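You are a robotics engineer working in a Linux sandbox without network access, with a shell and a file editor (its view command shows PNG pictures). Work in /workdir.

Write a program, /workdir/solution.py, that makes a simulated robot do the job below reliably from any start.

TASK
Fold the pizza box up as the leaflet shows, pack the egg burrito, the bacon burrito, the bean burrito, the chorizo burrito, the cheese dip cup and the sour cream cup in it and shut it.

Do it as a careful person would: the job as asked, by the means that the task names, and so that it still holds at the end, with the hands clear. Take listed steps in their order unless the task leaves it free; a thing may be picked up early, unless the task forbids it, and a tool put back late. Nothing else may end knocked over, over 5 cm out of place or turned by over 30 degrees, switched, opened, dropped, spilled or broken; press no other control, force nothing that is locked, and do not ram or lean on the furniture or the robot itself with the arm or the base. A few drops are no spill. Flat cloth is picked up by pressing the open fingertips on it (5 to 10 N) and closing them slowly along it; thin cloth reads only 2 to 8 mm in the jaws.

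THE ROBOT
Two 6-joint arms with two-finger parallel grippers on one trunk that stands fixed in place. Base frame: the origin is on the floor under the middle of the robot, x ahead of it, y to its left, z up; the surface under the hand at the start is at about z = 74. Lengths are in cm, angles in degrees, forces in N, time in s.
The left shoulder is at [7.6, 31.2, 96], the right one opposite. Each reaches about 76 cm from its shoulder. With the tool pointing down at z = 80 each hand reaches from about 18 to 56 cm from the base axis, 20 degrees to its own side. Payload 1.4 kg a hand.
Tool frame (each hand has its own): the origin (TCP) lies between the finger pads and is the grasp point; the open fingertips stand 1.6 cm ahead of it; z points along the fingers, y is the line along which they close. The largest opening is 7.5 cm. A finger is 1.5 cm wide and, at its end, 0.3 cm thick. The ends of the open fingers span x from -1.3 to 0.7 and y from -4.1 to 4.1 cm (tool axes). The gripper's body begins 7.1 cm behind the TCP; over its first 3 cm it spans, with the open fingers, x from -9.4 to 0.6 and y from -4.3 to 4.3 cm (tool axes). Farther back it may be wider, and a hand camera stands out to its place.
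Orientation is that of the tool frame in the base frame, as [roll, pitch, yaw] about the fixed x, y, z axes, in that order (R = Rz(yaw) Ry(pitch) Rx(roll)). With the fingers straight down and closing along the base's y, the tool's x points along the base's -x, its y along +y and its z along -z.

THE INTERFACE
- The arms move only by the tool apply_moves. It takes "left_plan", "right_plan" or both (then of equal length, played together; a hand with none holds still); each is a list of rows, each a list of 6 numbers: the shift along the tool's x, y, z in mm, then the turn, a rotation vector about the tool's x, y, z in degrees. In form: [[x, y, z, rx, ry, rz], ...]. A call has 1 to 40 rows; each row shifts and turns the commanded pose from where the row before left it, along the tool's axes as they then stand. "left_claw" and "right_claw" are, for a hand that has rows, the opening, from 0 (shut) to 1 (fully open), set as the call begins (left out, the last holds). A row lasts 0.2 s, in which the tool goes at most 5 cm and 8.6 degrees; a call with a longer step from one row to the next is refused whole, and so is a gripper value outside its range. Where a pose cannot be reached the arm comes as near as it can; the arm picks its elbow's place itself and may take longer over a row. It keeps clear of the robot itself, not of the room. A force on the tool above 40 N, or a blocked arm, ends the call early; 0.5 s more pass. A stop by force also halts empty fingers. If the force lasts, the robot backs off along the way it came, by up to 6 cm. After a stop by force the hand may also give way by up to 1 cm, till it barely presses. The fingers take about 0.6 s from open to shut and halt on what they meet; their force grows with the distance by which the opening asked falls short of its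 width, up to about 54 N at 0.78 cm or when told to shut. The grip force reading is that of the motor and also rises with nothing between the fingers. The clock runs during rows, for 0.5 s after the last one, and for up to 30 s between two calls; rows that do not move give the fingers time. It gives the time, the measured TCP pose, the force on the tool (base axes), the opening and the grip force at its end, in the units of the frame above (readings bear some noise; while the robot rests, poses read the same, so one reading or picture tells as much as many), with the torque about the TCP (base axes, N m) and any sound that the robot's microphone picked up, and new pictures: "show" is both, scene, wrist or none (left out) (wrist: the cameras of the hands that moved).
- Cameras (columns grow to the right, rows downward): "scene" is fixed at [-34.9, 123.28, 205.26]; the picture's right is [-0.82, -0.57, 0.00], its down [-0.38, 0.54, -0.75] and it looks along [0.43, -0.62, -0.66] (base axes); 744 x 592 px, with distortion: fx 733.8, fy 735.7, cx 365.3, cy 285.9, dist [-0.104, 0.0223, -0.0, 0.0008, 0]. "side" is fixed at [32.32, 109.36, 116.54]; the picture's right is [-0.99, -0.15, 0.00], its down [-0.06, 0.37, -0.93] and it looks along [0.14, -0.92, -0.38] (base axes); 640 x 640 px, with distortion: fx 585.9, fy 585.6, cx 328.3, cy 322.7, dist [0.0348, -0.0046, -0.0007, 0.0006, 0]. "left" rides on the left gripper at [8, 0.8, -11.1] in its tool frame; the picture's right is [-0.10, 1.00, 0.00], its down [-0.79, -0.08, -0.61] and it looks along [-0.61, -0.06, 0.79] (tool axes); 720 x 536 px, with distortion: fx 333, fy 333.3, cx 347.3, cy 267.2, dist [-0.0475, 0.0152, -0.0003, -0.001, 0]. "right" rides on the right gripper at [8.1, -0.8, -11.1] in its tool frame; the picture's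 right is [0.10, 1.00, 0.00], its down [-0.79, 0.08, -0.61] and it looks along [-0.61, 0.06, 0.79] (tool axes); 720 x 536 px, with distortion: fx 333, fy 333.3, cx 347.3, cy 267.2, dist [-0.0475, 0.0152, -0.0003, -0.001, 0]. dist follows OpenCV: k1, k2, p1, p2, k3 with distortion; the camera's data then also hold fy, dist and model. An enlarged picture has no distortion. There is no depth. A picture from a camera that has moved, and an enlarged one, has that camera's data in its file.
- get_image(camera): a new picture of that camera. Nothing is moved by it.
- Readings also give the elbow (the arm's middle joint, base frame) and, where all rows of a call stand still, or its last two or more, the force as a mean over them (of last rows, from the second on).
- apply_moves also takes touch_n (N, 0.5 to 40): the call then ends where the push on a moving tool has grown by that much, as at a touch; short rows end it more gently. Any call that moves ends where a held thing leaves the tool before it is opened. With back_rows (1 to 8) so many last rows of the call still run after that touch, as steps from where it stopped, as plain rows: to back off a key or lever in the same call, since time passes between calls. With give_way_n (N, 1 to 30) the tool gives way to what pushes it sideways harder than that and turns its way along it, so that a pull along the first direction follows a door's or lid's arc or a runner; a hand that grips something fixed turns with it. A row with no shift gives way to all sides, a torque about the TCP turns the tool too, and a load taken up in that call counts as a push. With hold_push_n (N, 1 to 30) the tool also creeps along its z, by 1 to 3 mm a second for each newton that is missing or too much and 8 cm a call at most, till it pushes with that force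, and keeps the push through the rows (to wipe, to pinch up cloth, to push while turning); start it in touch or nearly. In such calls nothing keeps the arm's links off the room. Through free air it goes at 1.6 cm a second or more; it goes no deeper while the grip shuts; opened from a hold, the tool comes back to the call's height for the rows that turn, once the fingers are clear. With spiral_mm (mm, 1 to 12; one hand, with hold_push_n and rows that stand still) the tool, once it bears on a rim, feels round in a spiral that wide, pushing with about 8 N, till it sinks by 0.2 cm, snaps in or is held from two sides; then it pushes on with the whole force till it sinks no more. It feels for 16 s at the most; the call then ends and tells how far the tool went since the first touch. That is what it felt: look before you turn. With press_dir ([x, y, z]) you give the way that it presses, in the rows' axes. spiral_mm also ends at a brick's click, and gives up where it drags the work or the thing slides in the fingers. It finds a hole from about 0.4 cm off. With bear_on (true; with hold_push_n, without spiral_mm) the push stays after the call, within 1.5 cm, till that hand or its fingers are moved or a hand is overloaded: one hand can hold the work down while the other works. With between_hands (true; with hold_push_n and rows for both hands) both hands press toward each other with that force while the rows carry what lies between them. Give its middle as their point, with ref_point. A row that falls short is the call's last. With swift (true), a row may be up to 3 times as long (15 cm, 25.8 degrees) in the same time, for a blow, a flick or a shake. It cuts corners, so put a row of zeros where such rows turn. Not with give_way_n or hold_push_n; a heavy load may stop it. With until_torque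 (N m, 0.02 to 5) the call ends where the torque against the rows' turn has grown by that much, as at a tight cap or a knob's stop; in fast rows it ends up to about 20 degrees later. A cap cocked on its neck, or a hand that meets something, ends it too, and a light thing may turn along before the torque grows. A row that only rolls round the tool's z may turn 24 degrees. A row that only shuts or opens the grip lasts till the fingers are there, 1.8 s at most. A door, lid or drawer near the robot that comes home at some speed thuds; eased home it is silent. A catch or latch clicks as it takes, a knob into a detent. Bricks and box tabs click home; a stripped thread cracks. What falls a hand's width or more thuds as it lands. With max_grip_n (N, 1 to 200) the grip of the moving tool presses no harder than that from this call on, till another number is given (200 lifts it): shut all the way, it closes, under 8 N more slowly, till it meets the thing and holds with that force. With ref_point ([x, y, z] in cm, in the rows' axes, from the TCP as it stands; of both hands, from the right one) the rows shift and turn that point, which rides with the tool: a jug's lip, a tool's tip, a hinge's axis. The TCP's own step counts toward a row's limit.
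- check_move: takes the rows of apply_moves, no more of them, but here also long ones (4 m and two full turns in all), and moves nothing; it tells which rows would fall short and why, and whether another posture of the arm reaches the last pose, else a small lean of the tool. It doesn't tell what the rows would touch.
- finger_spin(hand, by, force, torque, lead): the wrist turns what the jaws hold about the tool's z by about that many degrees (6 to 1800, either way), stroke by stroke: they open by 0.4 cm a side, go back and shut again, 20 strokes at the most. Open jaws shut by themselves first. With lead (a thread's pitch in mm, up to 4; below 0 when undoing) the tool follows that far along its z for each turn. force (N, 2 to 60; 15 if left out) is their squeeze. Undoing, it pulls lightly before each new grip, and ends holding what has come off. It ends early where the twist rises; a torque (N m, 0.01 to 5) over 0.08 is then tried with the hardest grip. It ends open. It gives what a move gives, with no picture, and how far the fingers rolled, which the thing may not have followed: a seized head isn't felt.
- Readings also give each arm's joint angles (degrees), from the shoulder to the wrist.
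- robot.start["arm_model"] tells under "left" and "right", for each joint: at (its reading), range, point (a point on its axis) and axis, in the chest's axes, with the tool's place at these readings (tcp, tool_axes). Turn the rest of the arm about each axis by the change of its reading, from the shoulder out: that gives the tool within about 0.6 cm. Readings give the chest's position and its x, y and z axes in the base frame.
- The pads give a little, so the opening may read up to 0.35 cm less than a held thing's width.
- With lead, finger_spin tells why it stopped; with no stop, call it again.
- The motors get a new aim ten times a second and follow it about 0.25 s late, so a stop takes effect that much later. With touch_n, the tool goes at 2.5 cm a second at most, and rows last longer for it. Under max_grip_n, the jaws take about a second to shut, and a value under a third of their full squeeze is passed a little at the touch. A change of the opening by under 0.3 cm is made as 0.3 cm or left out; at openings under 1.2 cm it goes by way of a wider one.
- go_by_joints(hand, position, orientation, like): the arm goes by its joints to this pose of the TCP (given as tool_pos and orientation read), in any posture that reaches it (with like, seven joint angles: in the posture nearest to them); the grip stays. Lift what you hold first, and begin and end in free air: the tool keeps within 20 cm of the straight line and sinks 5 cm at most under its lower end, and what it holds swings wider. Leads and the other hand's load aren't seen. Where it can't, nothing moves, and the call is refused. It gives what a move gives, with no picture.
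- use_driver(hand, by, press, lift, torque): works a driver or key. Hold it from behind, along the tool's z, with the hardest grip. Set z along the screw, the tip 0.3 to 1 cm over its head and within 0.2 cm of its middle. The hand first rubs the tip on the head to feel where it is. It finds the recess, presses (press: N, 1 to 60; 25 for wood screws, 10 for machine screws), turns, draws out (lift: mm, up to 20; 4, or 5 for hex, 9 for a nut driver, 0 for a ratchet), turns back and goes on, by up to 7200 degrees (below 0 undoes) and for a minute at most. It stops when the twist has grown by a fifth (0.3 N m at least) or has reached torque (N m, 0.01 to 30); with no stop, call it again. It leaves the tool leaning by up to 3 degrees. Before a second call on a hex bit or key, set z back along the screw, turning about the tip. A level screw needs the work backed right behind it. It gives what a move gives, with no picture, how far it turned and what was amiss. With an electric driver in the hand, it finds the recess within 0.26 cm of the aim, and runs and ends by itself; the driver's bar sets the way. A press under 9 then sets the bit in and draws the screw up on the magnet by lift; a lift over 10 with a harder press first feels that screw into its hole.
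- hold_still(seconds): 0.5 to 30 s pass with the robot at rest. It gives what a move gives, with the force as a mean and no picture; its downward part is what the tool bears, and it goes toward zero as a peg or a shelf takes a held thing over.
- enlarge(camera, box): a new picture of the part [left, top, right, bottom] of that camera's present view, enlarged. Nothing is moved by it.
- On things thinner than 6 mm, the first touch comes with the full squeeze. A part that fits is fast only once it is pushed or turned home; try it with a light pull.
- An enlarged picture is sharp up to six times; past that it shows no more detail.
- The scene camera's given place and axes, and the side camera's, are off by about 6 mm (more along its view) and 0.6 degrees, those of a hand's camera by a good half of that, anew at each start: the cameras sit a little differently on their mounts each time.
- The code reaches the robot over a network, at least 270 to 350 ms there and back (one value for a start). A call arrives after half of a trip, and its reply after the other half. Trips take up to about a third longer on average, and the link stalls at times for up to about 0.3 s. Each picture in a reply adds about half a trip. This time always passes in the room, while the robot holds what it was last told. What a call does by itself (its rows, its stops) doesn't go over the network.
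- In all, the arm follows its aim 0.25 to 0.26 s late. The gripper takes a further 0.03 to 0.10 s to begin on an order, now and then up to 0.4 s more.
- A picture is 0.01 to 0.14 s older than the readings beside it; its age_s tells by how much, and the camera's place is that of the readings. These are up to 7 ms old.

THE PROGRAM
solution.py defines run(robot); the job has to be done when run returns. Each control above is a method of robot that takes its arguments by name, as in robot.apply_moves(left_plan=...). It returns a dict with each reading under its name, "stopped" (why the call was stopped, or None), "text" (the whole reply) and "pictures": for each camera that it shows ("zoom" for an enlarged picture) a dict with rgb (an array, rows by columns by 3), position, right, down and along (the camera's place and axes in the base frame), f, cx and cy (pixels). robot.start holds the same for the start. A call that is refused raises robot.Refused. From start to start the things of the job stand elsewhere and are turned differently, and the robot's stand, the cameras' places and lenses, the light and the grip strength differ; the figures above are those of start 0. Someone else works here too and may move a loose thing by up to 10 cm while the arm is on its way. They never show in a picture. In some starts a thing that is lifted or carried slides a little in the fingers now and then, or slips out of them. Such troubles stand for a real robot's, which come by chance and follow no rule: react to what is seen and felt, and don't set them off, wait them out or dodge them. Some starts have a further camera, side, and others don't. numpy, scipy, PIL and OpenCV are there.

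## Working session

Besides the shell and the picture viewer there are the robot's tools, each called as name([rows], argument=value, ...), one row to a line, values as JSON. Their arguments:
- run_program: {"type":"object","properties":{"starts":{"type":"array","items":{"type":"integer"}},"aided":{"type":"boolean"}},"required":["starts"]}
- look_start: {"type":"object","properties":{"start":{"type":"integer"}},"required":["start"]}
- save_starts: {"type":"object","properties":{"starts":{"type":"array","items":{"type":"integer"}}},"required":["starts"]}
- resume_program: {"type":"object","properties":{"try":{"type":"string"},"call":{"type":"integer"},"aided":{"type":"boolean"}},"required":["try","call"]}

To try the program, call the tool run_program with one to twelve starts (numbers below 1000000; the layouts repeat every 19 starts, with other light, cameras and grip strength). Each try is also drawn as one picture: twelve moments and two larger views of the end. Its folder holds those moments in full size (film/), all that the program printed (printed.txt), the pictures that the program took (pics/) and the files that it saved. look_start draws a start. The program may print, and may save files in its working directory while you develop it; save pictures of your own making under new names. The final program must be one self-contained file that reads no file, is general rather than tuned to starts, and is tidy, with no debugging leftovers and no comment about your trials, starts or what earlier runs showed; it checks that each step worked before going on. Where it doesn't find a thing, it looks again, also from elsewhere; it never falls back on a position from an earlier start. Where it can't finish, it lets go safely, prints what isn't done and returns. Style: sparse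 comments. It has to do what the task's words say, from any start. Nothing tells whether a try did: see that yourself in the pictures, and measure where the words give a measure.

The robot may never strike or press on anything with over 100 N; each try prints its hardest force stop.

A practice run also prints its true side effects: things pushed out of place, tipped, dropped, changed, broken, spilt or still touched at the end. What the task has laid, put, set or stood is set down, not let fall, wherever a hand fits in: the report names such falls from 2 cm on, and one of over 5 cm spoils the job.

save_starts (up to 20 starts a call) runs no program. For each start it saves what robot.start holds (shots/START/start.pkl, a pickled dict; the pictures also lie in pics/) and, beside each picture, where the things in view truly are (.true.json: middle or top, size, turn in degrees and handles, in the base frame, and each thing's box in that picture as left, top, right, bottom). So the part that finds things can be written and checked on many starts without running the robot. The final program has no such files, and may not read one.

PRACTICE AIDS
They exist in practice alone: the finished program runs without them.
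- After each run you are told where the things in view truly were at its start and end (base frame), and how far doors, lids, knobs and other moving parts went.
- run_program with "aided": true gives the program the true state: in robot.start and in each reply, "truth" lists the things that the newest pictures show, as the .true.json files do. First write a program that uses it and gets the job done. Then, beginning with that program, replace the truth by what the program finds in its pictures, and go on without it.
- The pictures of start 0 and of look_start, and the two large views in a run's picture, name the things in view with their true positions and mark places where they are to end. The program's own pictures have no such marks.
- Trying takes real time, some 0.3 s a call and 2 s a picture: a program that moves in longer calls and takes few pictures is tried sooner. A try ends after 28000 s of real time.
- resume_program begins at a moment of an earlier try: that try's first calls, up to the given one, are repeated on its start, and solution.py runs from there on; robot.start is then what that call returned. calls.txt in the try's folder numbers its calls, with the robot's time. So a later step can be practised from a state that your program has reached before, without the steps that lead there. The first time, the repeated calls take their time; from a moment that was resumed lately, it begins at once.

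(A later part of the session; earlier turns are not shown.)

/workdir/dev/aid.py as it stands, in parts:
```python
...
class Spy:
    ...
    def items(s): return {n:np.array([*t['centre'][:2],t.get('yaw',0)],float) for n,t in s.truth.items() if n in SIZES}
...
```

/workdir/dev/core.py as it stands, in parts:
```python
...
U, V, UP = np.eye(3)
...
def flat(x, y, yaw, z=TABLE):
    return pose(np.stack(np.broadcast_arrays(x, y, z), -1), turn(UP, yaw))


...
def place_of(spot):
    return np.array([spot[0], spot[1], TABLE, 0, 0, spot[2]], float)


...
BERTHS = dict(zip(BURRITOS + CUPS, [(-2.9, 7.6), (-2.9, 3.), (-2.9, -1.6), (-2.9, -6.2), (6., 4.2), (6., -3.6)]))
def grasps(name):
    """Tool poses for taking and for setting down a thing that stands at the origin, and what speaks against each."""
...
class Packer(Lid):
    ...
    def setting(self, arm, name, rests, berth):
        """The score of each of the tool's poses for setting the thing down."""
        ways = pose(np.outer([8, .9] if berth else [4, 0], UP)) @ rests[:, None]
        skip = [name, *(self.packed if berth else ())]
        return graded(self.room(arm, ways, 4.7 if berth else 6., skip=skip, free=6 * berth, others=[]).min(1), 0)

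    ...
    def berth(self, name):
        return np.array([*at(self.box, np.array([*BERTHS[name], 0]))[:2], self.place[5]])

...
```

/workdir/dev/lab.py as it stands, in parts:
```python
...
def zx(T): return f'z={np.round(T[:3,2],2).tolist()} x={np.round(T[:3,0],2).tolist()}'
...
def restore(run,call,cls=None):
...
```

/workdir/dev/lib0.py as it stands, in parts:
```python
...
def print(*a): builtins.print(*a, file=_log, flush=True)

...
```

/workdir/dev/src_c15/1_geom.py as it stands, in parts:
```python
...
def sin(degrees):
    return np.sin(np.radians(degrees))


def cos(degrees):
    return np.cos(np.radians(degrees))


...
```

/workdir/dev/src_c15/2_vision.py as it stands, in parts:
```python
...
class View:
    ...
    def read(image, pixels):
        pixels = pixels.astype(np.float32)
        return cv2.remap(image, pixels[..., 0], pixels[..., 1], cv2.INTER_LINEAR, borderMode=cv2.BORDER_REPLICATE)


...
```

```bash
cd /workdir; dev/lg 083_start32 770:800 . choose | cut -c1-200; echo; dev/lg 083_start26 722:742 . choose| cut -c1-200; echo; dev/lg 083_start36 678:696 . choose| cut -c1-200; grep -c "slip" runs/083*/printed.txt; ls runs/083_start36; for s in 22 31 32 34 19 26 30 33 36; do echo == $s;  grep -E "take:.*g=" runs/083_start$s/log.txt | awk '{print $(NF-1),$NF}' | grep -v "g=0" | tr '\n' ';'; echo; done
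```

```text
== 083_start32
#770 travel<take r tip=[5. -32.1 7.8] F=[-0.4 0. 0.3] w=7.02 g=0
 FIND bean burrito 12 [44.1 -43. 92.3] like=0.69 el=0.91 was [43.8 -43.5 91.5]
#772 take<transfer r tip=[5.2 -31.7 4.8] F=[-0.3 0. 0.5] w=6.24 g=0
#773 settle<take r tip=[5.2 -31.7 4.3] F=[-0.2 -0. 0.4] w=6.24 g=0
#774 settle<take r tip=[5.2 -31.7 4.2] F=[-0.4 0.2 1.2] w=6.24 g=0
#775 settle<take r tip=[5.6 -31.7 4.5] F=[-0.1 0. 1.3] w=6.24 g=0
#776 settle<take r tip=[5.5 -31.8 4.5] F=[-0.2 0.1 1.6] w=6.24 g=0
#777 take<transfer r tip=[5.3 -31.7 1.1] F=[-0. -0.1 0.5] w=6.24 g=0
#778 take<transfer r tip=[5.3 -31.7 1. ] F=[-0.3 0.1 1.1] w=4.13 g=5
 TXT 779 ['stopped in row 6 (right hand): the held thing left the tool; the commanded pose is now the measured one']
#779 deliver<transfer r tip=[5.2 -31.7 4.4] F=[0. 0. 0.] w=1.08 g=0 STOP
#780 set_grip<transfer r tip=[5.3 -31.7 4.4] F=[0. -0. -0.] w=6.18 g=0
#781 transfer<transfer r tip=[5.2 -31.7 11.3] F=[-0.2 0.1 0.2] w=6.18 g=0
#783 travel<watch r tip=[5.2 -31.8 13.4] F=[-0. 0.2 0.4] w=7.48 g=0
#784 CONFIRM bean burrito True [44. -43.3 92.3] [43. -42.8 93.3] | TRUE [43.3 -43.4 -88. ]
#785 PUT bean burrito [43. -42.8 93.3] | TRUE [43.3, -43.4, 75.8] -88.0 t0
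PRINT packing the bean burrito: the bean burrito did not get to its place
#786 travel<park r tip=[-12.6 -34.9 20.4] F=[0.1 0.2 -0.1] w=7.48 g=0
#787 travel<overlook r tip=[-17.4 0.1 20.8] F=[0.1 -0. -0.6] w=7.48 g=0
#789 travel<overlook r tip=[-10.6 -18.1 16.7] F=[-0.1 0.3 -0.5] w=7.48 g=0
#790 LOOK r [(384, 23), (414, 28)] [38.8 -11.2 -0.3] b=[-0. -0. 0.1] fs=90 ns=90 ffe=90 fbe=92 nfe=90 nbe=79 front=90 top=90 inner=90 back=18 lid=2 fw=93 nw=90 flap=47 | TRUE [38.5 -11.6 -1. ] t0 fs=8
STEP packing the bean burrito #790 t=2057 cpu=339
 transfer bean burrito right ease=1.5 z=[0.0, 0.0, -1.0] roll=0.00 from [43. -42.8 93.3] to [35.9 -12.8 -0.3] | TRUE [43.3 -43.4 -88. ]
#791 travel<take r tip=[4.2 -31.6 7.8] F=[-0.1 0. 0.8] w=6.99 g=0
 FIND bean burrito 12 [43. -42.8 90.3] like=0.74 el=0.91 was [43. -42.8 93.3]
#793 take<transfer r tip=[4.6 -31.6 5.1] F=[-0.2 -0.1 -0.5] w=6.18 g=0
#794 settle<take r tip=[4.2 -31.5 4.4] F=[-0.2 -0. -0.2] w=6.18 g=0
#795 settle<take r tip=[4.4 -31.6 4.3] F=[-0.3 0.1 0.8] w=6.18 g=0
#796 settle<take r tip=[4.5 -31.6 4.5] F=[-0.2 0. 0.6] w=6.18 g=0
#797 take<transfer r tip=[4.3 -31.6 1.1] F=[-0.1 -0. -0.1] w=6.18 g=0
#798 take<transfer r tip=[4.4 -31.6 1. ] F=[-0.2 0.1 0.3] w=4.08 g=5
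#799 deliver<transfer r tip=[4.2 -31.5 4.1] F=[0.1 0.2 1.7] w=4.08 g=6
#800 travel<deliver r tip=[-3. -1.7 8.7] F=[-0. -0.1 1.4] w=4.08 g=5

== 083_start26
#722 travel<look_round l tip=[-5.1 23. 23.5] F=[-0.1 0.1 0.2] w=7.47 g=0
#724 travel<look_round l tip=[-3.9 55.4 24.7] F=[0.1 -0.2 -0.8] w=7.47 g=0
#726 travel<look_round l tip=[-10.7 57.4 22.4] F=[-0. -0.1 -0.5] w=7.47 g=0
#728 travel<look_round r tip=[-9.3 -16.6 22.4] F=[-0.3 0.2 0.1] w=7.47 g=0
#730 travel<look_round r tip=[-5.1 -0.5 23.4] F=[-0.1 0. 0.2] w=7.47 g=0
#732 travel<look_round r tip=[-3.6 -32.7 24.4] F=[-0.6 0.3 0.8] w=7.47 g=0
#734 travel<look_round r tip=[-10.3 -34.7 22.1] F=[-0. -0.1 1.7] w=7.47 g=0
#736 travel<watch r tip=[-4.9 -38.5 13.1] F=[0.2 0.2 1.7] w=7.47 g=0
#737 CONFIRM bean burrito True [33.5 -49.6 30.3] [34.5 -50.8 26.6] | TRUE [33. -51. -150.]
#738 PUT bean burrito [34.5 -50.8 26.6] | TRUE [33.0, -51.0, 75.8] -150.0 t0
PRINT packing the bean burrito: the bean burrito did not get to its place
#739 travel<park r tip=[-12.2 -35.1 20.4] F=[0.1 0.2 0.5] w=7.47 g=0
#740 travel<overlook r tip=[-17.4 -0.2 20.9] F=[0.8 0.1 -2.1] w=7.47 g=0
#742 travel<overlook r tip=[-10.4 -18.2 16.6] F=[-0.1 -0. -0.2] w=7.47 g=0

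== 083_start36
#679 take<transfer r tip=[-2.2 -36.8 4.9] F=[0.7 0.5 0. ] w=6.24 g=0
#680 settle<take r tip=[-2.2 -36.8 4.5] F=[0.9 0.4 0.1] w=6.24 g=0
#681 settle<take r tip=[-1.6 -37. 4.5] F=[0.8 0.3 0.5] w=6.24 g=0
#682 settle<take r tip=[-1.5 -36.8 4.5] F=[0.8 0.2 0.9] w=6.24 g=0
#683 settle<take r tip=[-1.8 -36.5 4.2] F=[0.5 0.1 1.8] w=6.24 g=0
#684 take<transfer r tip=[-1.6 -36.6 1.1] F=[0.3 0.3 0. ] w=6.24 g=0
#685 take<transfer r tip=[-1.6 -36.4 0.9] F=[0.1 0.1 1.1] w=4.13 g=4
#686 deliver<transfer r tip=[-1.7 -36.2 4.1] F=[0.2 -0.3 1.9] w=4.10 g=4
 TXT 687 ['stopped in row 6 (right hand): the held thing left the tool; the commanded pose is now the measured one']
#687 travel<deliver r tip=[2.5 -24.3 8.6] F=[0. 0. 0.] w=1.13 g=0 STOP
#688 set_grip<transfer r tip=[2.5 -24.3 8.6] F=[-0. 0. -0.] w=6.16 g=0
#689 transfer<transfer r tip=[2.4 -24.2 15.6] F=[-0.2 -0. -0.4] w=6.16 g=0
#691 travel<watch r tip=[2.6 -24.4 13.2] F=[0.3 -0.2 1.6] w=7.49 g=0
#693 travel<watch r tip=[0.9 -32.2 18.3] F=[-0.1 0. 0.3] w=7.49 g=0
#694 CONFIRM bacon burrito True [41.7 -35.6 109.3] [39.2 -43.8 111.7] | TRUE [40.2 -43. -63. ]
#695 PUT bacon burrito [39.2 -43.8 111.7] | TRUE [40.2, -43.0, 75.8] -63.0 t0
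PRINT packing the bacon burrito: the bacon burrito did not get to its place
#696 travel<park r tip=[-13.3 -34.9 20.5] F=[0.4 0.5 -0.4] w=7.49 g=0
runs/083_start19/printed.txt:0
runs/083_start22/printed.txt:0
runs/083_start26/printed.txt:0
runs/083_start28/printed.txt:0
runs/083_start30/printed.txt:0
runs/083_start31/printed.txt:0
runs/083_start32/printed.txt:0
runs/083_start33/printed.txt:0
runs/083_start34/printed.txt:0
runs/083_start35/printed.txt:0
runs/083_start36/printed.txt:0
runs/083_start37/printed.txt:0
calls.txt
film
film.png
insp_0062.pkl
insp_0139.pkl
insp_0151.pkl
insp_0178.pkl
insp_0204.pkl
insp_0216.pkl
insp_0249.pkl
insp_0262.pkl
insp_0293.pkl
insp_0305.pkl
insp_0364.pkl
insp_0390.pkl
insp_0411.pkl
insp_0448.pkl
insp_0457.pkl
insp_0477.pkl
insp_0482.pkl
insp_0502.pkl
insp_0507.pkl
insp_0517.pkl
insp_0522.pkl
insp_0534.pkl
insp_0539.pkl
insp_0551.pkl
insp_0556.pkl
insp_0568.pkl
insp_0573.pkl
insp_0631.pkl
insp_0641.pkl
insp_0651.pkl
insp_0700.pkl
insp_0740.pkl
insp_0818.pkl
insp_0850.pkl
log.txt
look_0005.pkl
look_0007.pkl
look_0009.pkl
look_0011.pkl
look_0013.pkl
look_0015.pkl
look_0017.pkl
look_0019.pkl
look_0021.pkl
look_0023.pkl
look_0025.pkl
look_0027.pkl
look_0030.pkl
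look_0032.pkl
look_0034.pkl
look_0036.pkl
look_0039.pkl
look_0041.pkl
look_0043.pkl
look_0045.pkl
look_0047.pkl
look_0050.pkl
look_0052.pkl
look_0054.pkl
look_0056.pkl
look_0060.pkl
look_0062.pkl
look_0065.pkl
look_0082.pkl
look_0099.pkl
look_0113.pkl
look_0137.pkl
look_0139.pkl
look_0141.pkl
look_0149.pkl
look_0151.pkl
look_0154.pkl
look_0176.pkl
look_0178.pkl
look_0180.pkl
look_0202.pkl
look_0204.pkl
look_0206.pkl
look_0214.pkl
look_0216.pkl
look_0219.pkl
look_0247.pkl
look_0249.pkl
look_0252.pkl
look_0260.pkl
look_0262.pkl
look_0265.pkl
look_0291.pkl
look_0293.pkl
look_0295.pkl
look_0303.pkl
look_0305.pkl
look_0311.pkl
look_0337.pkl
look_0362.pkl
look_0364.pkl
look_0369.pkl
look_0377.pkl
look_0388.pkl
look_0390.pkl
look_0393.pkl
look_0397.pkl
look_0409.pkl
look_0411.pkl
look_0416.pkl
look_0418.pkl
look_0420.pkl
look_0422.pkl
look_0424.pkl
look_0426.pkl
look_0428.pkl
look_0430.pkl
look_0432.pkl
look_0446.pkl
look_0448.pkl
look_0450.pkl
look_0455.pkl
look_0457.pkl
look_0459.pkl
look_0467.pkl
look_0475.pkl
look_0477.pkl
look_0480.pkl
look_0482.pkl
look_0484.pkl
look_0492.pkl
look_0500.pkl
look_0502.pkl
look_0505.pkl
look_0507.pkl
look_0515.pkl
look_0517.pkl
look_0520.pkl
look_0522.pkl
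look_0524.pkl
look_0532.pkl
look_0534.pkl
look_0537.pkl
look_0539.pkl
look_0541.pkl
look_0549.pkl
look_0551.pkl
look_0554.pkl
look_0556.pkl
look_0558.pkl
look_0566.pkl
look_0568.pkl
look_0571.pkl
look_0573.pkl
look_0583.pkl
look_0608.pkl
look_0629.pkl
look_0631.pkl
look_0634.pkl
look_0639.pkl
look_0641.pkl
look_0649.pkl
look_0651.pkl
look_0658.pkl
look_0668.pkl
look_0676.pkl
look_0678.pkl
look_0692.pkl
look_0694.pkl
look_0698.pkl
look_0700.pkl
look_0702.pkl
look_0710.pkl
look_0718.pkl
look_0720.pkl
look_0732.pkl
look_0734.pkl
look_0738.pkl
look_0740.pkl
look_0742.pkl
look_0750.pkl
look_0759.pkl
look_0761.pkl
look_0769.pkl
look_0777.pkl
look_0779.pkl
look_0786.pkl
look_0795.pkl
look_0799.pkl
look_0807.pkl
look_0813.pkl
look_0816.pkl
look_0818.pkl
look_0822.pkl
look_0824.pkl
look_0827.pkl
look_0831.pkl
look_0833.pkl
look_0835.pkl
look_0841.pkl
look_0843.pkl
look_0848.pkl
look_0850.pkl
pics
printed.txt
solution.py
state.pkl
text.txt
== 22
w=4.22 g=7;w=4.32 g=8;w=4.08 g=6;w=4.18 g=5;w=4.08 g=5;w=4.28 g=6;w=4.22 g=6;w=4.28 g=7;
== 31
w=4.26 g=4;w=4.12 g=4;w=4.33 g=6;w=4.23 g=6;w=4.19 g=6;w=4.21 g=10;w=4.08 g=5;w=4.08 g=5;w=4.04 g=8;w=4.28 g=7;w=4.24 g=6;w=4.21 g=9;
== 32
w=4.27 g=6;w=4.21 g=6;w=4.43 g=7;w=4.35 g=4;w=4.13 g=4;w=4.08 g=6;w=4.02 g=9;w=4.13 g=5;w=4.08 g=5;w=4.24 g=6;w=4.24 g=7;w=4.24 g=6;
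== 34
w=4.11 g=4;w=4.24 g=6;w=4.32 g=6;w=4.19 g=6;w=4.04 g=10;w=4.09 g=5;w=4.04 g=10;w=4.23 g=6;w=4.21 g=7;w=4.21 g=6;
== 19
w=4.11 g=5;w=4.11 g=4;w=4.11 g=5;w=4.08 g=5;w=4.18 g=7;w=4.11 g=4;w=4.25 g=9;w=4.25 g=4;w=4.22 g=7;w=4.25 g=6;w=4.22 g=9;
== 26
w=4.15 g=6;w=4.20 g=6;w=4.20 g=6;w=4.25 g=6;w=4.17 g=4;w=4.05 g=8;w=0.00 g=3;w=4.50 g=3;w=4.25 g=9;w=4.20 g=6;w=4.25 g=6;
== 30
w=4.10 g=5;w=4.02 g=9;w=4.18 g=4;w=4.07 g=6;w=4.12 g=5;w=4.04 g=9;w=4.28 g=9;w=4.25 g=6;w=4.22 g=7;
== 33
w=4.10 g=5;w=4.26 g=6;w=4.03 g=9;w=4.03 g=8;w=4.03 g=8;w=4.42 g=7;w=4.16 g=9;w=4.22 g=7;
== 36
w=4.25 g=8;w=4.25 g=6;w=4.21 g=4;w=4.10 g=6;w=4.13 g=4;w=4.02 g=6;w=4.10 g=4;w=4.06 g=8;w=4.25 g=5;w=4.21 g=9;w=4.29 g=8;
```

```bash
cd /workdir; for s in 26 32; do n=$(grep -n "left hand has no room" runs/083_start$s/log.txt | head -1 | cut -d: -f1); sed -n "$((n-14)),$((n+12))p" runs/083_start$s/log.txt | cut -c1-210; echo; done; grep -B12 -A3 "did not get" runs/083_start31/log.txt | cut -c1-200
```

```text
#788 settle:754<take:1857 l tip=[ 4.7 64.2  4.6] F=[-0.3 -0.2  0.1] w=6.17 g=0
#789 take:1858<transfer:1879 l tip=[ 5.4 63.4  1.4] F=[-0.1 -0.2 -0.7] w=6.17 g=0
#790 take:1862<transfer:1879 l tip=[ 5.4 63.3  1.2] F=[-0.4 -0.2  0.5] w=4.20 g=6
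#791 deliver:1868<transfer:1881 l tip=[ 4.2 64.4  4.4] F=[-0.2  0.1  1. ] w=4.20 g=6
#792 travel:859<deliver:1869 l tip=[6.1 3.9 9.3] F=[ 0.2 -0.2  0.3] w=4.20 g=6
#793 AIM l [(115, 26)] [ 38.6 -11.9   1.2] b=[ 0.   0.  -0.5] fs=90 ns=90 ffe=90 fbe=92 nfe=90 nbe=83 front=90 top=90 inner=90 back=21 lid=2 fw=92 nw=82 flap=55 | TRUE [ 37.6 -12.3  -1. ] t0 fs=89 ffe=90 fbe=91
#794 settle:754<deliver:1870 l tip=[6.3 3.9 5.2] F=[-0.2  0.2  0.2] w=4.20 g=6
#795 deliver:1871<transfer:1881 l tip=[6.2 3.9 2.3] F=[-0.1  0.  -0. ] w=4.20 g=6
#796 set_grip:750<transfer:1885 l tip=[6.2 4.  2.2] F=[-0.1  0.   0.1] w=4.90 g=0
#797 transfer:1886<transfer:114 l tip=[6.1 4.2 8.8] F=[-0.4  0.1  0.7] w=4.90 g=0
#798 PUT cheese dip cup [44.7 -7.2  0.1] | TRUE [43.7, -7.8, 76.0] -61.0 t0
   FIND cheese dip cup 2.5 [45.1 -8.1  0. ] like=0.49 el=0.80 was [44.7 -7.2  0.1]
STEP packing the sour cream cup #799 t=2030 cpu=249
#800 PUT sour cream cup [34. 52.  0.] | TRUE [34.2, 51.2, 75.7] 84.0 t0
PRINT packing the sour cream cup: the left hand has no room
#801 lift_off:1141<let_go:1945 l tip=[6.  4.3 8.7] F=[-0.2  0.2  0.1] w=4.90 g=0
#802 lift_off:1148<let_go:1945 l tip=[ 6.1  4.4 14.6] F=[-0.1 -0.2  0.5] w=4.90 g=0
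#803 travel:859<park:870 l tip=[-11.4  58.3  20.3] F=[ 0.  -0.4 -0.5] w=4.90 g=0
#804 travel:859<overlook:1074 r tip=[-17.5   0.5  20.7] F=[ 0.6 -0.6 -1.9] w=7.50 g=0
#806 travel:859<overlook:1074 r tip=[-10.7 -18.   16.3] F=[-1.3 -1.   2.2] w=7.50 g=0
#807 LOOK r [(316, 7), (421, 2)] [ 38.8 -11.5  -0.1] b=[-0.  -0.   0.1] fs=90 ns=90 ffe=90 fbe=92 nfe=90 nbe=83 front=90 top=90 inner=90 back=19 lid=2 fw=90 nw=82 flap=54 | TRUE [ 37.6 -12.3  -1. ] t0 fs=89 ns=
STEP packing the sour cream cup #807 t=2058 cpu=255
   transfer sour cream cup left ease=1.5 z=[0.32, -0.38, -0.87] roll=0.00 from [34. 52.  0.] to [ 44.8 -15.1  -0.1] | TRUE [34.2 51.2 84. ]
#808 travel:859<park:870 r tip=[ -8.4 -34.6  20.3] F=[ 0.1 -0.2  1. ] w=7.50 g=0
#809 travel:859<take:1848 l tip=[-7.1 65.5  7.2] F=[-0.1 -0.1  0.7] w=7.00 g=0
   FIND sour cream cup 12 [34.2 51.8  0. ] like=0.82 el=0.57 was [34. 52.  0.]
#811 take:1856<transfer:1879 l tip=[-6.  64.6  4.8] F=[ 0.1 -0.6 -0.9] w=6.20 g=0

#836 take:1858<transfer:1879 l tip=[ 3.4 62.7  1.4] F=[0.2 0.2 0.1] w=6.21 g=0
#837 take:1862<transfer:1879 l tip=[ 3.5 62.5  1.3] F=[-0.3  0.5  0.5] w=4.24 g=7
#838 deliver:1868<transfer:1881 l tip=[ 3.  63.7  4.5] F=[-0.3  0.1  0.5] w=4.24 g=7
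#840 travel:859<deliver:1869 l tip=[6.4 4.1 9.4] F=[-0.2  0.2  0.3] w=4.24 g=6
#841 AIM l [(175, 42)] [ 38.6 -11.9   0.6] b=[ 0.   0.  -0.3] fs=90 ns=90 ffe=90 fbe=91 nfe=90 nbe=79 front=90 top=90 inner=90 back=17 lid=2 fw=95 nw=91 flap=47 | TRUE [ 38.5 -11.9   0. ] t0 fs=88 ffe=90 fbe=91
#842 settle:754<deliver:1870 l tip=[6.2 4.4 5.1] F=[-0.2  0.2  0.3] w=4.24 g=7
#843 settle:759<deliver:1870 l tip=[6.3 4.2 5.1] F=[-0.3  0.1  0.9] w=4.24 g=6
#844 deliver:1871<transfer:1881 l tip=[6.1 4.3 2.3] F=[ 0.1  0.3 -0.1] w=4.24 g=7
#845 set_grip:750<transfer:1885 l tip=[6.  4.4 1.9] F=[-0.2  0.1  0.9] w=4.94 g=0
#846 transfer:1886<transfer:114 l tip=[6.2 4.3 9. ] F=[-0.3 -0.   1.1] w=4.94 g=0
#847 PUT cheese dip cup [44.6 -7.   0.4] | TRUE [44.5, -7.7, 76.0] 39.0 t0
   FIND cheese dip cup 2.5 [44.  -7.7  0. ] like=0.37 el=0.97 was [44.6 -7.   0.4]
STEP packing the sour cream cup #848 t=2178 cpu=348
#849 PUT sour cream cup [32. 54.  0.] | TRUE [32.4, 53.4, 75.7] -98.0 t0
PRINT packing the sour cream cup: the left hand has no room
#850 lift_off:1141<let_go:1945 l tip=[6.1 4.3 9.1] F=[ 0.5 -0.2 -0.1] w=4.94 g=0
#851 lift_off:1148<let_go:1945 l tip=[ 6.2  4.5 14.1] F=[-0.3 -0.4  1.6] w=4.94 g=0
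#853 travel:859<park:870 l tip=[-11.8  58.3  20.3] F=[ 0.1 -0.2  0.6] w=4.94 g=0
#854 travel:859<overlook:1074 r tip=[-17.5   0.2  20.7] F=[ 0.2 -0.1 -0.2] w=7.51 g=0
#856 travel:859<overlook:1074 r tip=[-10.7 -18.   16.4] F=[-0.9 -1.1  2.4] w=7.51 g=0
#857 LOOK r [(378, 26), (414, 27)] [ 38.8 -11.4  -0.2] b=[-0.  -0.   0.1] fs=90 ns=90 ffe=90 fbe=92 nfe=90 nbe=79 front=90 top=90 inner=90 back=18 lid=2 fw=94 nw=92 flap=46 | TRUE [ 38.5 -11.9   0. ] t0 fs=88 n
STEP packing the sour cream cup #857 t=2212 cpu=354
   transfer sour cream cup left ease=1.5 z=[0.32, -0.38, -0.87] roll=0.00 from [32. 54.  0.] to [ 44.8 -15.1  -0.2] | TRUE [ 32.4  53.4 -98. ]
#858 travel:859<park:870 r tip=[ -8.5 -34.7  20.1] F=[ 0.1 -0.2  1.9] w=7.51 g=0
#859 travel:859<take:1848 l tip=[-8.9 67.6  7.5] F=[ 0.1  0.1 -0. ] w=7.05 g=0
   FIND sour cream cup 12 [31.7 53.7  0. ] like=0.83 el=0.58 was [32. 54.  0.]
#861 take:1856<transfer:1879 l tip=[-8.4 66.   4.8] F=[ 0.1  0.1 -0.2] w=6.24 g=0

#77 take:1862<transfer:1879 r tip=[-14.1 -36.4   1. ] F=[-0.2  0.1  1.2] w=4.12 g=4
#78 deliver:1868<transfer:1881 r tip=[-14.5 -36.3   3.9] F=[-0.2  0.   2.3] w=4.12 g=4
#79 travel:859<deliver:1869 r tip=[-14.8 -38.7   3.6] F=[0.2 0.1 1.7] w=4.19 g=0
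   TXT 80 ['stopped in row 1 (right hand): the held thing left the tool; the commanded pose is now the measured one']
#80 settle:754<deliver:1870 r tip=[-14.8 -38.7   3.7] F=[0. 0. 0.] w=2.55 g=0 STOP
#81 settle:759<deliver:1870 r tip=[-14.8 -38.7   3.8] F=[0.  0.1 0.3] w=0.00 g=0
#82 settle:759<deliver:1870 r tip=[-14.7 -38.8   4. ] F=[0.1 0.1 0.4] w=0.00 g=20
#83 set_grip:750<transfer:1885 r tip=[-14.7 -38.8   4.1] F=[0.2 0.  0.1] w=6.18 g=0
#84 transfer:1886<transfer:114 r tip=[-14.8 -38.7  10.8] F=[0.1 0.  0.8] w=6.18 g=0
#86 travel:859<watch:920 r tip=[-14.6 -38.7  13.1] F=[ 0.1 -0.4  1.6] w=7.48 g=0
#87 CONFIRM bean burrito True [ 45.7 -35.9  98.7] [ 45.4 -36.8 152. ] | TRUE [ 45.7 -36.2 -31. ]
#88 PUT bean burrito [ 45.4 -36.8 152. ] | TRUE [45.7, -36.2, 75.8] -31.0 t0
PRINT clearing the table: the bean burrito did not get to its place
#89 travel:859<park:870 r tip=[-36.9 -39.1  20.5] F=[-0.1 -0.2 -0.9] w=7.48 g=0
#90 travel:859<overlook:1074 r tip=[-11.9  -2.2  31.9] F=[ 0.2  0.1 -0.5] w=7.48 g=0
#92 travel:859<overlook:1074 r tip=[-10.6 -21.8  24. ] F=[ 0.6  0.2 -0.3] w=7.48 g=0
```

```bash
cd /workdir; cat dev/src/3_arm.py; cat > /tmp/t1.py <<'EOF'
import sys; sys.path.insert(0,'/workdir/dev')
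from lab import *
for call in (799,807):
    s=restore('083_start26',call); name='sour cream cup'
    print(call,s.spot,s.left.bias,s.packed,s.items[name])
    holds,rests,_=grasps(name); arm=s.left
    taking=s.taking(arm,name,s.items[name]); few=np.argsort(-taking)[:400]
    for extra in range(0,360,45):
        ends=flat(*s.berth(name)+UP*extra)@rests[few]
        sc=s.setting(arm,name,ends,True); tot=sc+taking[few]
        print(extra,sc.max().round(1),tot.max().round(1),taking[few][tot.argmax()].round(1))
EOF
python3 /tmp/t1.py
```

```text
# ---------------------------------------------------------------- the arms

LOWEST = np.array([-148, -88, 2, -88, 2, -118.])
HIGHEST = np.array([173, 118, 175, 88, 178, 118.])
STIFFNESS = np.array([80, 80, 80, 10, 10, 10.])  # N m per radian
FRICTION = np.array([.25, .8, .55, .55, .5, .4])  # degrees by which a moving joint trails
FLANGE = np.array([[0, 0, 1.], [0, 1, 0], [-1, 0, 0]])
# Balls (x, y, z, radius) that cover a finger, the rest of the hand, and the links behind it.
FINGER = np.array([(-.3, .2, 1., .6), (-.4, .5, -.8, .9), (-.8, 1., -3, 1.3), (-3, .6, -3.8, 1.1),
                   (-1, 1.5, -6, 1.6), (-4.4, 1.5, -6.3, 1.6), (-7.8, 1.5, -6.8, 1.5)])
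HAND = np.array([(x, y, -9, 2.) for x in (-7.8, -4.4, -1) for y in (-2.8, 2.8)]
                + [(-4.4, 0, -12, 3.8), (-4.4, 0, -16.6, 3.8), (4, 0, -11.5, 1.3), (9.2, .8, -12, 2.7)])
LINKS = {3: np.array([(0, 0, 0, 4.4), (7.2, 0, 4.8, 4.4)]),
         2: np.array([(0, 0, 0, 5.2), (3, 0, 6, 4.6)] + [(x, 0, 6, 4.8) for x in (8, 12, 16, 20)]),
         1: np.array([(0, 0, z, 5.) for z in (11, 16, 21)])}
TIP_BALLS, FINGER_BALLS, HAND_BALLS = 4, 2 * len(FINGER), 2 * len(FINGER) + len(HAND)


class Arm:
    """Kinematics and give of one arm, and what was last asked of it."""

    def __init__(self, name):
        self.name, self.side = name, 1 if name == 'left' else -1
        self.base = np.array([6., 30. * self.side, 96.])
        self.aim = self.sent = self.reading = None
        self.opening, self.grip, self.twist = 7.5, 0., np.zeros(3)
        self.trail = np.zeros(6)
        self.offsets = np.zeros(6)  # true joint angles less their readings
        self.bias = np.zeros(3)  # what the last picture showed of the error that is left
        self.shift = np.zeros(3)  # the camera's place less its given place
        self.white = np.array([.1, 0, 0, 0])  # how the camera sees the table
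        self.load, self.mount, self.astray = None, None, False

    @property
    def pose(self):
        return pose(self.bias) @ self.true(self.reading)

    @property
    def goal(self):
        return pose(self.bias) @ self.true(self.aim)

    def true(self, reading, offsets=None):
        return self.links(self.joints(reading)[0] + (self.offsets if offsets is None else offsets))[-1]

    def as_read(self, T):
        return self.links(self.joints(pose(-self.bias) @ T)[0] - self.offsets)[-1]

    def bearing(self, p):
        return np.degrees(np.arctan2(p[..., 1] - self.base[1], p[..., 0] - self.base[0]))

    def joints(self, T):
        """The joint angles for tool poses, and the degrees left to the nearest limit."""
        wrist = at(T, (-4.4, 0, -16.63))
        swing = self.bearing(wrist)
        R = turn(UP, -swing) @ rot(T)
        yaw = np.degrees(np.arcsin(np.clip(R[..., 1, 2], -1, 1)))
        pitch = np.degrees(np.arctan2(-R[..., 2, 2], R[..., 0, 2]))
        left = np.swapaxes(turn(V, pitch) @ turn(UP, yaw) @ FLANGE, -1, -2) @ R
        roll = np.degrees(np.arctan2(left[..., 1, 0], left[..., 0, 0]))
        out = norm((wrist - self.base)[..., :2]) - 2 - 7.4 * cos(pitch)
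        high = wrist[..., 2] - self.base[2] + 7.4 * sin(pitch)
        upper, fore, span = 26.4, math.hypot(24.5, 6), np.hypot(out, high)
        lift = np.degrees(np.arctan2(high, out)
                          + np.arccos(np.clip((upper ** 2 + span ** 2 - fore ** 2) / (2 * upper * span), -1, 1)))
        drop = np.degrees(np.arctan2(high - upper * sin(lift), out - upper * cos(lift)) - math.atan2(6, 24.5))
        q = np.stack([-self.side * swing, 90 - lift, lift - drop, pitch + drop,
                      90 + self.side * yaw, -self.side * roll], -1)
        read = q - self.offsets
        return q, np.minimum(4 * (upper + fore - span) - 4, np.minimum(read - LOWEST, HIGHEST - read).min(-1))

    def links(self, q):
        """The frames of the six joints and of the tool."""
        steps = [pose(self.base, turn(UP, -self.side * q[..., 0])), pose((2, 0, 0), turn(V, q[..., 1])),
                 pose((0, 0, 26.4), turn(V, q[..., 2] - 90)), pose((24.5, 0, 6), turn(V, q[..., 3])),
                 pose((7.4, 0, 0), turn(UP, self.side * (q[..., 4] - 90)) @ FLANGE),
                 pose(R=turn(UP, -self.side * q[..., 5])), pose((4.4, 0, 16.63))]
        frames = steps[:1]
        for step in steps[1:]:
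            frames.append(frames[-1] @ step)
        return frames

    def levers(self, q, point):
        """The joints' torques for each newton along x, y and z at the point."""
        axes = (-self.side * UP, V, V, V, -self.side * U, -self.side * UP)
        return np.stack([np.cross(spin(rot(frame), axis), (point - pos(frame)) / 100)
                         for frame, axis in zip(self.links(q), axes)], -2)

    def pushing(self, T, force, spot=TIP):
        """The pose to ask for, so that the soft arm stays at T while a spot of the tool pushes with the force."""
        q, give = self.give(T, force, spot)
        return self.links(q + give * borne(give)[..., None])[-1]

    def within(self, T):
        """The pose on the way to T that does not strain the wrist from where it is."""
        q, goal = self.joints(np.array([self.pose, T]))[0]
        return self.links(q + (goal - q) * borne((goal - q) * 1.1))[-1]

    def give(self, T, force, spot=TIP):
        q = self.joints(T)[0]
        return q, np.degrees(spin(self.levers(q, at(T, spot)), force) / STIFFNESS)

    def force(self):
        """The push at the fingertips, from how far the joints fall short."""
        q, weight = self.joints(self.reading)[0], 1 / np.array([.4, .7, 1., .1, .1, .1])
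        torque = np.radians(self.joints(self.aim)[0] - q) * STIFFNESS
        return np.linalg.lstsq(self.levers(q, at(self.reading, TIP)) * weight[:, None], torque * weight, rcond=None)[0]

    def balls(self, q, opening):
        frames = self.links(q)
        fingers = np.stack([(FINGER + [0, opening / 2, 0, 0]) * [1, side, 1, 1] for side in (-1, 1)], 1).reshape(-1, 4)
        parts = [(frames[-1], fingers), (frames[-1], HAND * [1, self.side, 1, 1])]
        parts += [(frames[i], balls) for i, balls in LINKS.items()]
        if self.load is not None:
            parts.append((frames[-1], self.load))
        middles = [balls[:, :3] @ np.swapaxes(rot(T), -1, -2) + pos(T)[..., None, :] for T, balls in parts]
        return np.concatenate(middles, -2), np.concatenate([balls[:, 3] for _, balls in parts])


def borne(give):
    """The share of a force that the wrist bears without stalling."""
    return 10 / np.maximum(abs(give[..., 3:]).max(-1), 10)


def block_gap(middles, radii, block):
    frame, half = block
    return (norm(np.maximum(abs((middles - pos(frame)) @ rot(frame)) - half, 0)) - radii).min(-1)


def ball_gap(middles, radii, others, other_radii):
    squares = (middles ** 2).sum(-1)[..., None] + (others ** 2).sum(-1) - 2 * middles @ others.T
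    return (np.sqrt(np.maximum(squares, 0)) - radii[:, None] - other_radii).min((-1, -2))


def upright(heading, lean=0., toward=0.):
    """The tool pointing down with its camera toward the heading, then leant to point toward another one."""
    return turn(spin(turn(UP, toward), -V), lean) @ turn(UP, np.asarray(heading, float) + 180) @ DOWN


def stances(leans=(0, 12, 24, 36), step=30):
    heading, lean, toward = grid(range(0, 360, step), leans, range(0, 360, 30))
    keep = (lean > 0) | (toward == 0)
    return upright(heading[keep], lean[keep], toward[keep]), lean[keep]


CROSSBAR = pose((4, 0, 83.75)), np.array([12.6, 45, 2.75])
MAST = pose((-4, 0, 120)), np.array([5.5, 5, 35])


def calibrate(arms, sightings, place):
    """Set the joints' offsets from views of the box and their fits. Gives the box's place."""
    slop = np.diag(np.square([.4, .4, .4, .2, .2, .2]))
    weights = [np.linalg.cholesky(np.linalg.inv(fit.doubt[ERROR, ERROR] + slop)).T for _, fit in sightings]

    def misses(x):
        parts = [x[:12] / np.tile([.6, 2.5, 2.5, 4, 3, 3], 2), (x[12:] - place[[0, 1, 5]]) / 4]
        for (view, fit), weight in zip(sightings, weights):
            tool = view.arm.true(view.reading, x[:12].reshape(2, 6)[arms.index(view.arm)])
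            error = inverse(view.tool) @ box_pose(fit.state[PLACE]) @ inverse(flat(*x[12:])) @ tool
            parts.append(weight @ (np.concatenate([rotvec(rot(error)), pos(error)]) - fit.state[ERROR]))
        return np.concatenate(parts)

    x = least_squares(misses, np.concatenate([np.zeros(12), place[[0, 1, 5]]]), loss='soft_l1', max_nfev=15).x
    for arm, offsets in zip(arms, x[:12].reshape(2, 6)):
        arm.offsets = offsets
    return place_of(x[12:])
799 [ 38.6 -11.9   1.2] [ 0.   0.  -0.5] ['egg burrito', 'bacon burrito', 'bean burrito', 'chorizo burrito'] [34. 52.  0.]
0 -43.7 -43.2 0.5
45 -72.3 -71.8 0.5
90 -69.1 -68.3 0.8
135 -124.7 -124.2 0.5
180 -43.7 -43.2 0.5
225 -45.1 -44.6 0.5
270 -53.0 -52.5 0.5
315 -45.1 -44.6 0.5
807 [ 38.8 -11.5  -0.1] [ 0.   0.  -0.5] ['egg burrito', 'bacon burrito', 'bean burrito', 'chorizo burrito', 'cheese dip cup'] [34. 52.  0.]
0 -32.9 -32.4 0.5
45 -37.8 -37.3 0.5
90 -95.1 -94.3 0.8
135 -96.7 -96.2 0.5
180 -32.9 -32.4 0.5
225 -34.3 -33.8 0.5
270 -39.7 -39.2 0.5
315 -34.3 -33.8 0.5
```

```bash
cd /workdir; cat > /tmp/t1.py <<'EOF'
import sys; sys.path.insert(0,'/workdir/dev')
from lab import *
import core
s=restore('083_start26',807); name='sour cream cup'
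holds,rests,_=grasps(name); arm=s.left
taking=s.taking(arm,name,s.items[name]); few=np.argsort(-taking)[:400]
print(taking[few][[0,100,200,399]], len(taking))
for spot in ([38.8,-11.5,0],[39,-11,0],[37,-11,0],[39,-9,0],[37,-9,0],[37,-7,0]):
  s.place=place_of(spot); out=[]
  for b in ((6,-3.6),(6,-2),(6,0),(6,4.2)):
    core.BERTHS[name]=b; best=-999
    for extra in range(0,360,45):
        ends=flat(*s.berth(name)+UP*extra)@rests[few]
        sc=s.setting(arm,name,ends,True); tot=sc+taking[few]
        if tot.max()>best: best=tot.max(); E=ends[tot.argmax()]
    out.append(f'{best:.1f} {zx(E)}')
  print(spot,*out,sep='\n   ')
EOF
python3 /tmp/t1.py; grep -h "transfer .*cup" runs/083*/log.txt | cut -c1-170 | awk '{print $2,$5,$6,$(11),$(12),$(13),$(14),$(15),$(16),$(17),$(18),$(19),$(20)}' | head -40
```

```text
[1.5 1.4 1.1 0.2] 4140
[38.8, -11.5, 0]
   -32.6 z=[0.32, -0.38, -0.87] x=[-0.56, 0.66, -0.5]
   2.0 z=[0.32, -0.38, -0.87] x=[-0.56, 0.66, -0.5]
   2.0 z=[0.25, -0.43, -0.87] x=[-0.43, 0.75, -0.5]
   2.8 z=[0.25, 0.07, -0.97] x=[0.93, 0.25, 0.26]
[39, -11, 0]
   0.8 z=[0.5, 0.04, -0.87] x=[0.86, 0.08, 0.5]
   2.0 z=[0.25, -0.43, -0.87] x=[-0.43, 0.75, -0.5]
   2.3 z=[0.42, 0.07, -0.91] x=[0.89, 0.16, 0.42]
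   2.8 z=[0.25, 0.07, -0.97] x=[0.93, 0.25, 0.26]
[37, -11, 0]
   2.0 z=[0.25, -0.43, -0.87] x=[-0.43, 0.75, -0.5]
   2.0 z=[0.25, -0.43, -0.87] x=[-0.43, 0.75, -0.5]
   2.6 z=[0.34, 0.06, -0.94] x=[0.93, 0.16, 0.34]
   3.0 z=[0.08, 0.02, -1.0] x=[0.96, 0.26, 0.09]
[39, -9, 0]
   2.0 z=[0.25, -0.43, -0.87] x=[-0.43, 0.75, -0.5]
   2.2 z=[0.42, 0.07, -0.91] x=[0.89, 0.16, 0.42]
   2.3 z=[0.33, 0.09, -0.94] x=[0.91, 0.24, 0.34]
   2.9 z=[0.16, 0.06, -0.98] x=[0.93, 0.34, 0.17]
[37, -9, 0]
   2.0 z=[0.25, -0.43, -0.87] x=[-0.43, 0.75, -0.5]
   2.6 z=[0.34, 0.06, -0.94] x=[0.93, 0.16, 0.34]
   2.8 z=[0.25, 0.07, -0.97] x=[0.93, 0.25, 0.26]
   3.0 z=[0.0, 0.0, -1.0] x=[0.94, 0.34, 0.0]
[37, -7, 0]
   2.3 z=[0.4, -0.14, -0.91] x=[-0.85, 0.31, -0.42]
   2.8 z=[0.25, 0.07, -0.97] x=[0.93, 0.25, 0.26]
   2.9 z=[0.17, 0.04, -0.98] x=[0.95, 0.25, 0.17]
   3.0 z=[0.0, 0.0, -1.0] x=[0.94, 0.34, 0.0]
cheese left ease=-1.6 from [69.4 49.8 0. ] to [48. 46. 0.] |
cheese left ease=1.5 from [48. 46. 0.] to [44.8 -7.2 1.6] | TRUE
sour left ease=1.5 from [43.9 62.8 0. ] to [ 45.1 -15.3 1.8]
cheese left ease=1.5 from [50.7 36.1 0. ] to [44. 52. 0.] |
sour left ease=1.5 from [40.6 38.7 0. ] to [34. 52. 0.] |
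cheese left ease=1.5 from [44. 52. 0.] to [44.4 -6.7 0.6] | TRUE
sour left ease=1.5 from [34. 52. 0.] to [ 44.1 -15.8 0.5] |
cheese left ease=1.5 from [50.7 45.8 0. ] to [44. 52. 0.] |
sour left ease=0.9 from [58.9 46.3 0. ] to [34. 52. 0.] |
cheese left ease=1.5 from [44. 52. 0.] to [44.7 -7.2 0.1] | TRUE
sour left ease=1.5 from [34. 52. 0.] to [ 44.8 -15.1 -0.1] |
cheese left ease=0.1 from [62.3 49.5 0. ] to [45. -7.3 0.6] |
sour left ease=1.5 from [45.6 55.6 0. ] to [ 45.2 -15.8 -0.2]
sour left ease=1.5 from [41.6 47.6 0. ] to [44. 54. 0.] |
cheese left ease=0.8 from [59.4 47.5 0. ] to [34. 54. 0.] |
cheese left ease=1.5 from [34. 54. 0.] to [44.2 -7.8 0.2] | TRUE
sour left ease=1.5 from [44. 54. 0.] to [ 44.4 -15.8 0.7] |
cheese left ease=1.5 from [41.7 44.1 0. ] to [42. 52. 0.] |
sour left ease=1.4 from [57.1 45.3 0. ] to [32. 54. 0.] |
cheese left ease=1.5 from [42. 52. 0.] to [44.6 -7. 0.4] | TRUE
sour left ease=1.5 from [32. 54. 0.] to [ 44.8 -15.1 -0.2] |
cheese left ease=1.5 from [44.6 42.7 0. ] to [44. 52. 0.] |
cheese left ease=1.5 from [44. 52. 0.] to [44.7 -6.7 -0.2] | TRUE
sour left ease=-1.0 from [68.2 14.7 0. ] to [ 44.6 -15.4 0.5]
sour left ease=1.5 from [54.1 26. 0. ] to [44. 52. 0.] |
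cheese left ease=-0.3 from [67.6 31.3 0. ] to [44.9 -7.4 0.8] |
cheese left ease=-0.3 from [67.6 31.3 0. ] to [45.2 -7.5 0.3] |
cheese left ease=-0.3 from [67.6 31.2 0. ] to [45.2 -7.5 0.3] |
sour left ease=1.5 from [44. 52. 0.] to [ 45.1 -15.7 0.9] |
cheese left ease=1.5 from [46.3 41. 0. ] to [44. 52. 0.] |
sour left ease=1.5 from [38.3 38.6 0. ] to [36. 52. 0.] |
sour left ease=1.5 from [34.5 43.9 0. ] to [34. 52. 0.] |
cheese right ease=0.5 from [57.3 -3.7 0. ] to [ 30. -56. 0.]
cheese right ease=1.5 from [ 30. -56. 0.] to [45.2 -6.8 0.4] |
sour left ease=1.5 from [34. 52. 0.] to [ 45.1 -14.8 0.4] |
cheese left ease=1.5 from [48.6 41.5 0. ] to [44. 52. 0.] |
sour left ease=1.5 from [47.4 22.9 0. ] to [34. 52. 0.] |
```

```bash
cd /workdir; cat > /tmp/p.py <<'EOF'
import re,glob,sys
import numpy as np
for d in sorted(glob.glob(f'/workdir/runs/{sys.argv[1]}*')):
    try: L=open(d+'/log.txt').read().split('\n')
    except: continue
    box=None; out=[]; packing=False
    for l in L:
        m=re.search(r'(AIM|LOOK).*TRUE \[\s*(\S+)\s+(\S+)\s+(\S+?)\s*\]',l)
        if m: box=[float(x) for x in m.groups()[1:]]
        if l.startswith('STEP packing'): packing=True
        m=re.search(r'PUT (\w+) .*TRUE \[(\S+), (\S+), (\S+)\] (\S+) t(\d+)',l)
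        if m and packing:
            x,y,z=[float(v) for v in m.groups()[1:4]]; a=np.radians(box[2]); dx,dy=x-box[0],y-box[1]
            u,v=dx*np.cos(a)+dy*np.sin(a),-dx*np.sin(a)+dy*np.cos(a)
            if abs(u)<12 and abs(v)<12: out.append(f'{m.group(1)[:4]}({u:.1f},{v:.1f},z{z-74:.1f},t{m.group(6)})')
    print(d[-11:],*out)
EOF
python3 /tmp/p.py 083; grep -n "SIZES" dev/src/1_geom.py dev/src/2_vision.py | head
```

```text
083_start19 egg(-3.0,7.3,z2.1,t0) baco(-3.2,2.8,z2.1,t0) bean(-2.6,-2.0,z2.1,t0) chor(-3.4,-6.4,z2.1,t0) chee(6.1,4.2,z2.0,t0) sour(6.6,-4.3,z2.0,t0)
083_start22 egg(-2.9,7.5,z2.1,t0) baco(-3.1,2.8,z2.1,t0) bean(-3.3,-1.7,z2.1,t0) chor(-3.5,-6.3,z2.1,t0) chee(6.0,4.2,z2.0,t0) sour(7.0,-4.8,z2.0,t0)
083_start26 egg(-2.7,7.6,z2.1,t0) baco(-3.0,3.0,z2.1,t0) bean(-3.1,-1.7,z2.1,t0) chor(-3.7,-5.9,z2.1,t0) chee(6.0,4.6,z2.0,t0) sour(6.8,-4.4,z2.0,t0)
083_start28
083_start30 egg(-3.1,7.5,z2.1,t0) baco(-2.7,2.9,z2.1,t0) bean(-3.0,-2.7,z2.1,t0) chor(-2.8,-7.4,z2.1,t0) chee(5.9,4.4,z2.0,t0) sour(6.8,-4.6,z2.0,t0)
083_start31 egg(-3.2,7.6,z2.1,t0) baco(-3.2,3.0,z2.1,t0) bean(-2.9,-1.7,z2.1,t0) chor(-3.3,-6.3,z2.1,t0) chee(6.0,4.3,z2.0,t0) sour(6.6,-4.7,z2.0,t0)
083_start32 egg(-3.3,7.4,z2.1,t0) baco(-3.3,2.8,z2.1,t0) bean(-3.4,-1.9,z2.1,t0) chor(-3.2,-6.6,z2.1,t0) chee(6.0,4.2,z2.0,t0) sour(6.5,-4.1,z2.0,t0)
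083_start33 egg(-2.7,7.8,z2.1,t0) baco(-2.8,3.1,z2.1,t0) bean(-2.7,-1.4,z2.1,t0) chor(-2.8,-5.6,z2.1,t0) chee(5.9,3.9,z2.0,t0) sour(6.9,-5.3,z2.0,t0)
083_start34 egg(-3.4,7.6,z2.1,t0) baco(-3.0,2.8,z2.1,t0) bean(-2.9,-1.7,z2.1,t0) chor(-2.9,-6.4,z2.1,t0) chee(5.8,4.4,z2.0,t0) sour(7.4,-5.2,z2.0,t0)
083_start35
083_start36 egg(-2.9,7.6,z2.1,t0) baco(-3.3,3.0,z2.1,t0) bean(-2.7,-1.7,z2.1,t0) chor(-2.6,-6.3,z2.1,t0) chee(6.1,4.3,z2.0,t0) sour(6.5,-4.8,z2.0,t0)
083_start37
dev/src/1_geom.py:18:SIZES = {**{name: np.array([11.2, 4.2, 3.6]) for name in BURRITOS}, **{name: np.array([4.4, 4.4, 3.5]) for name in CUPS}}
```

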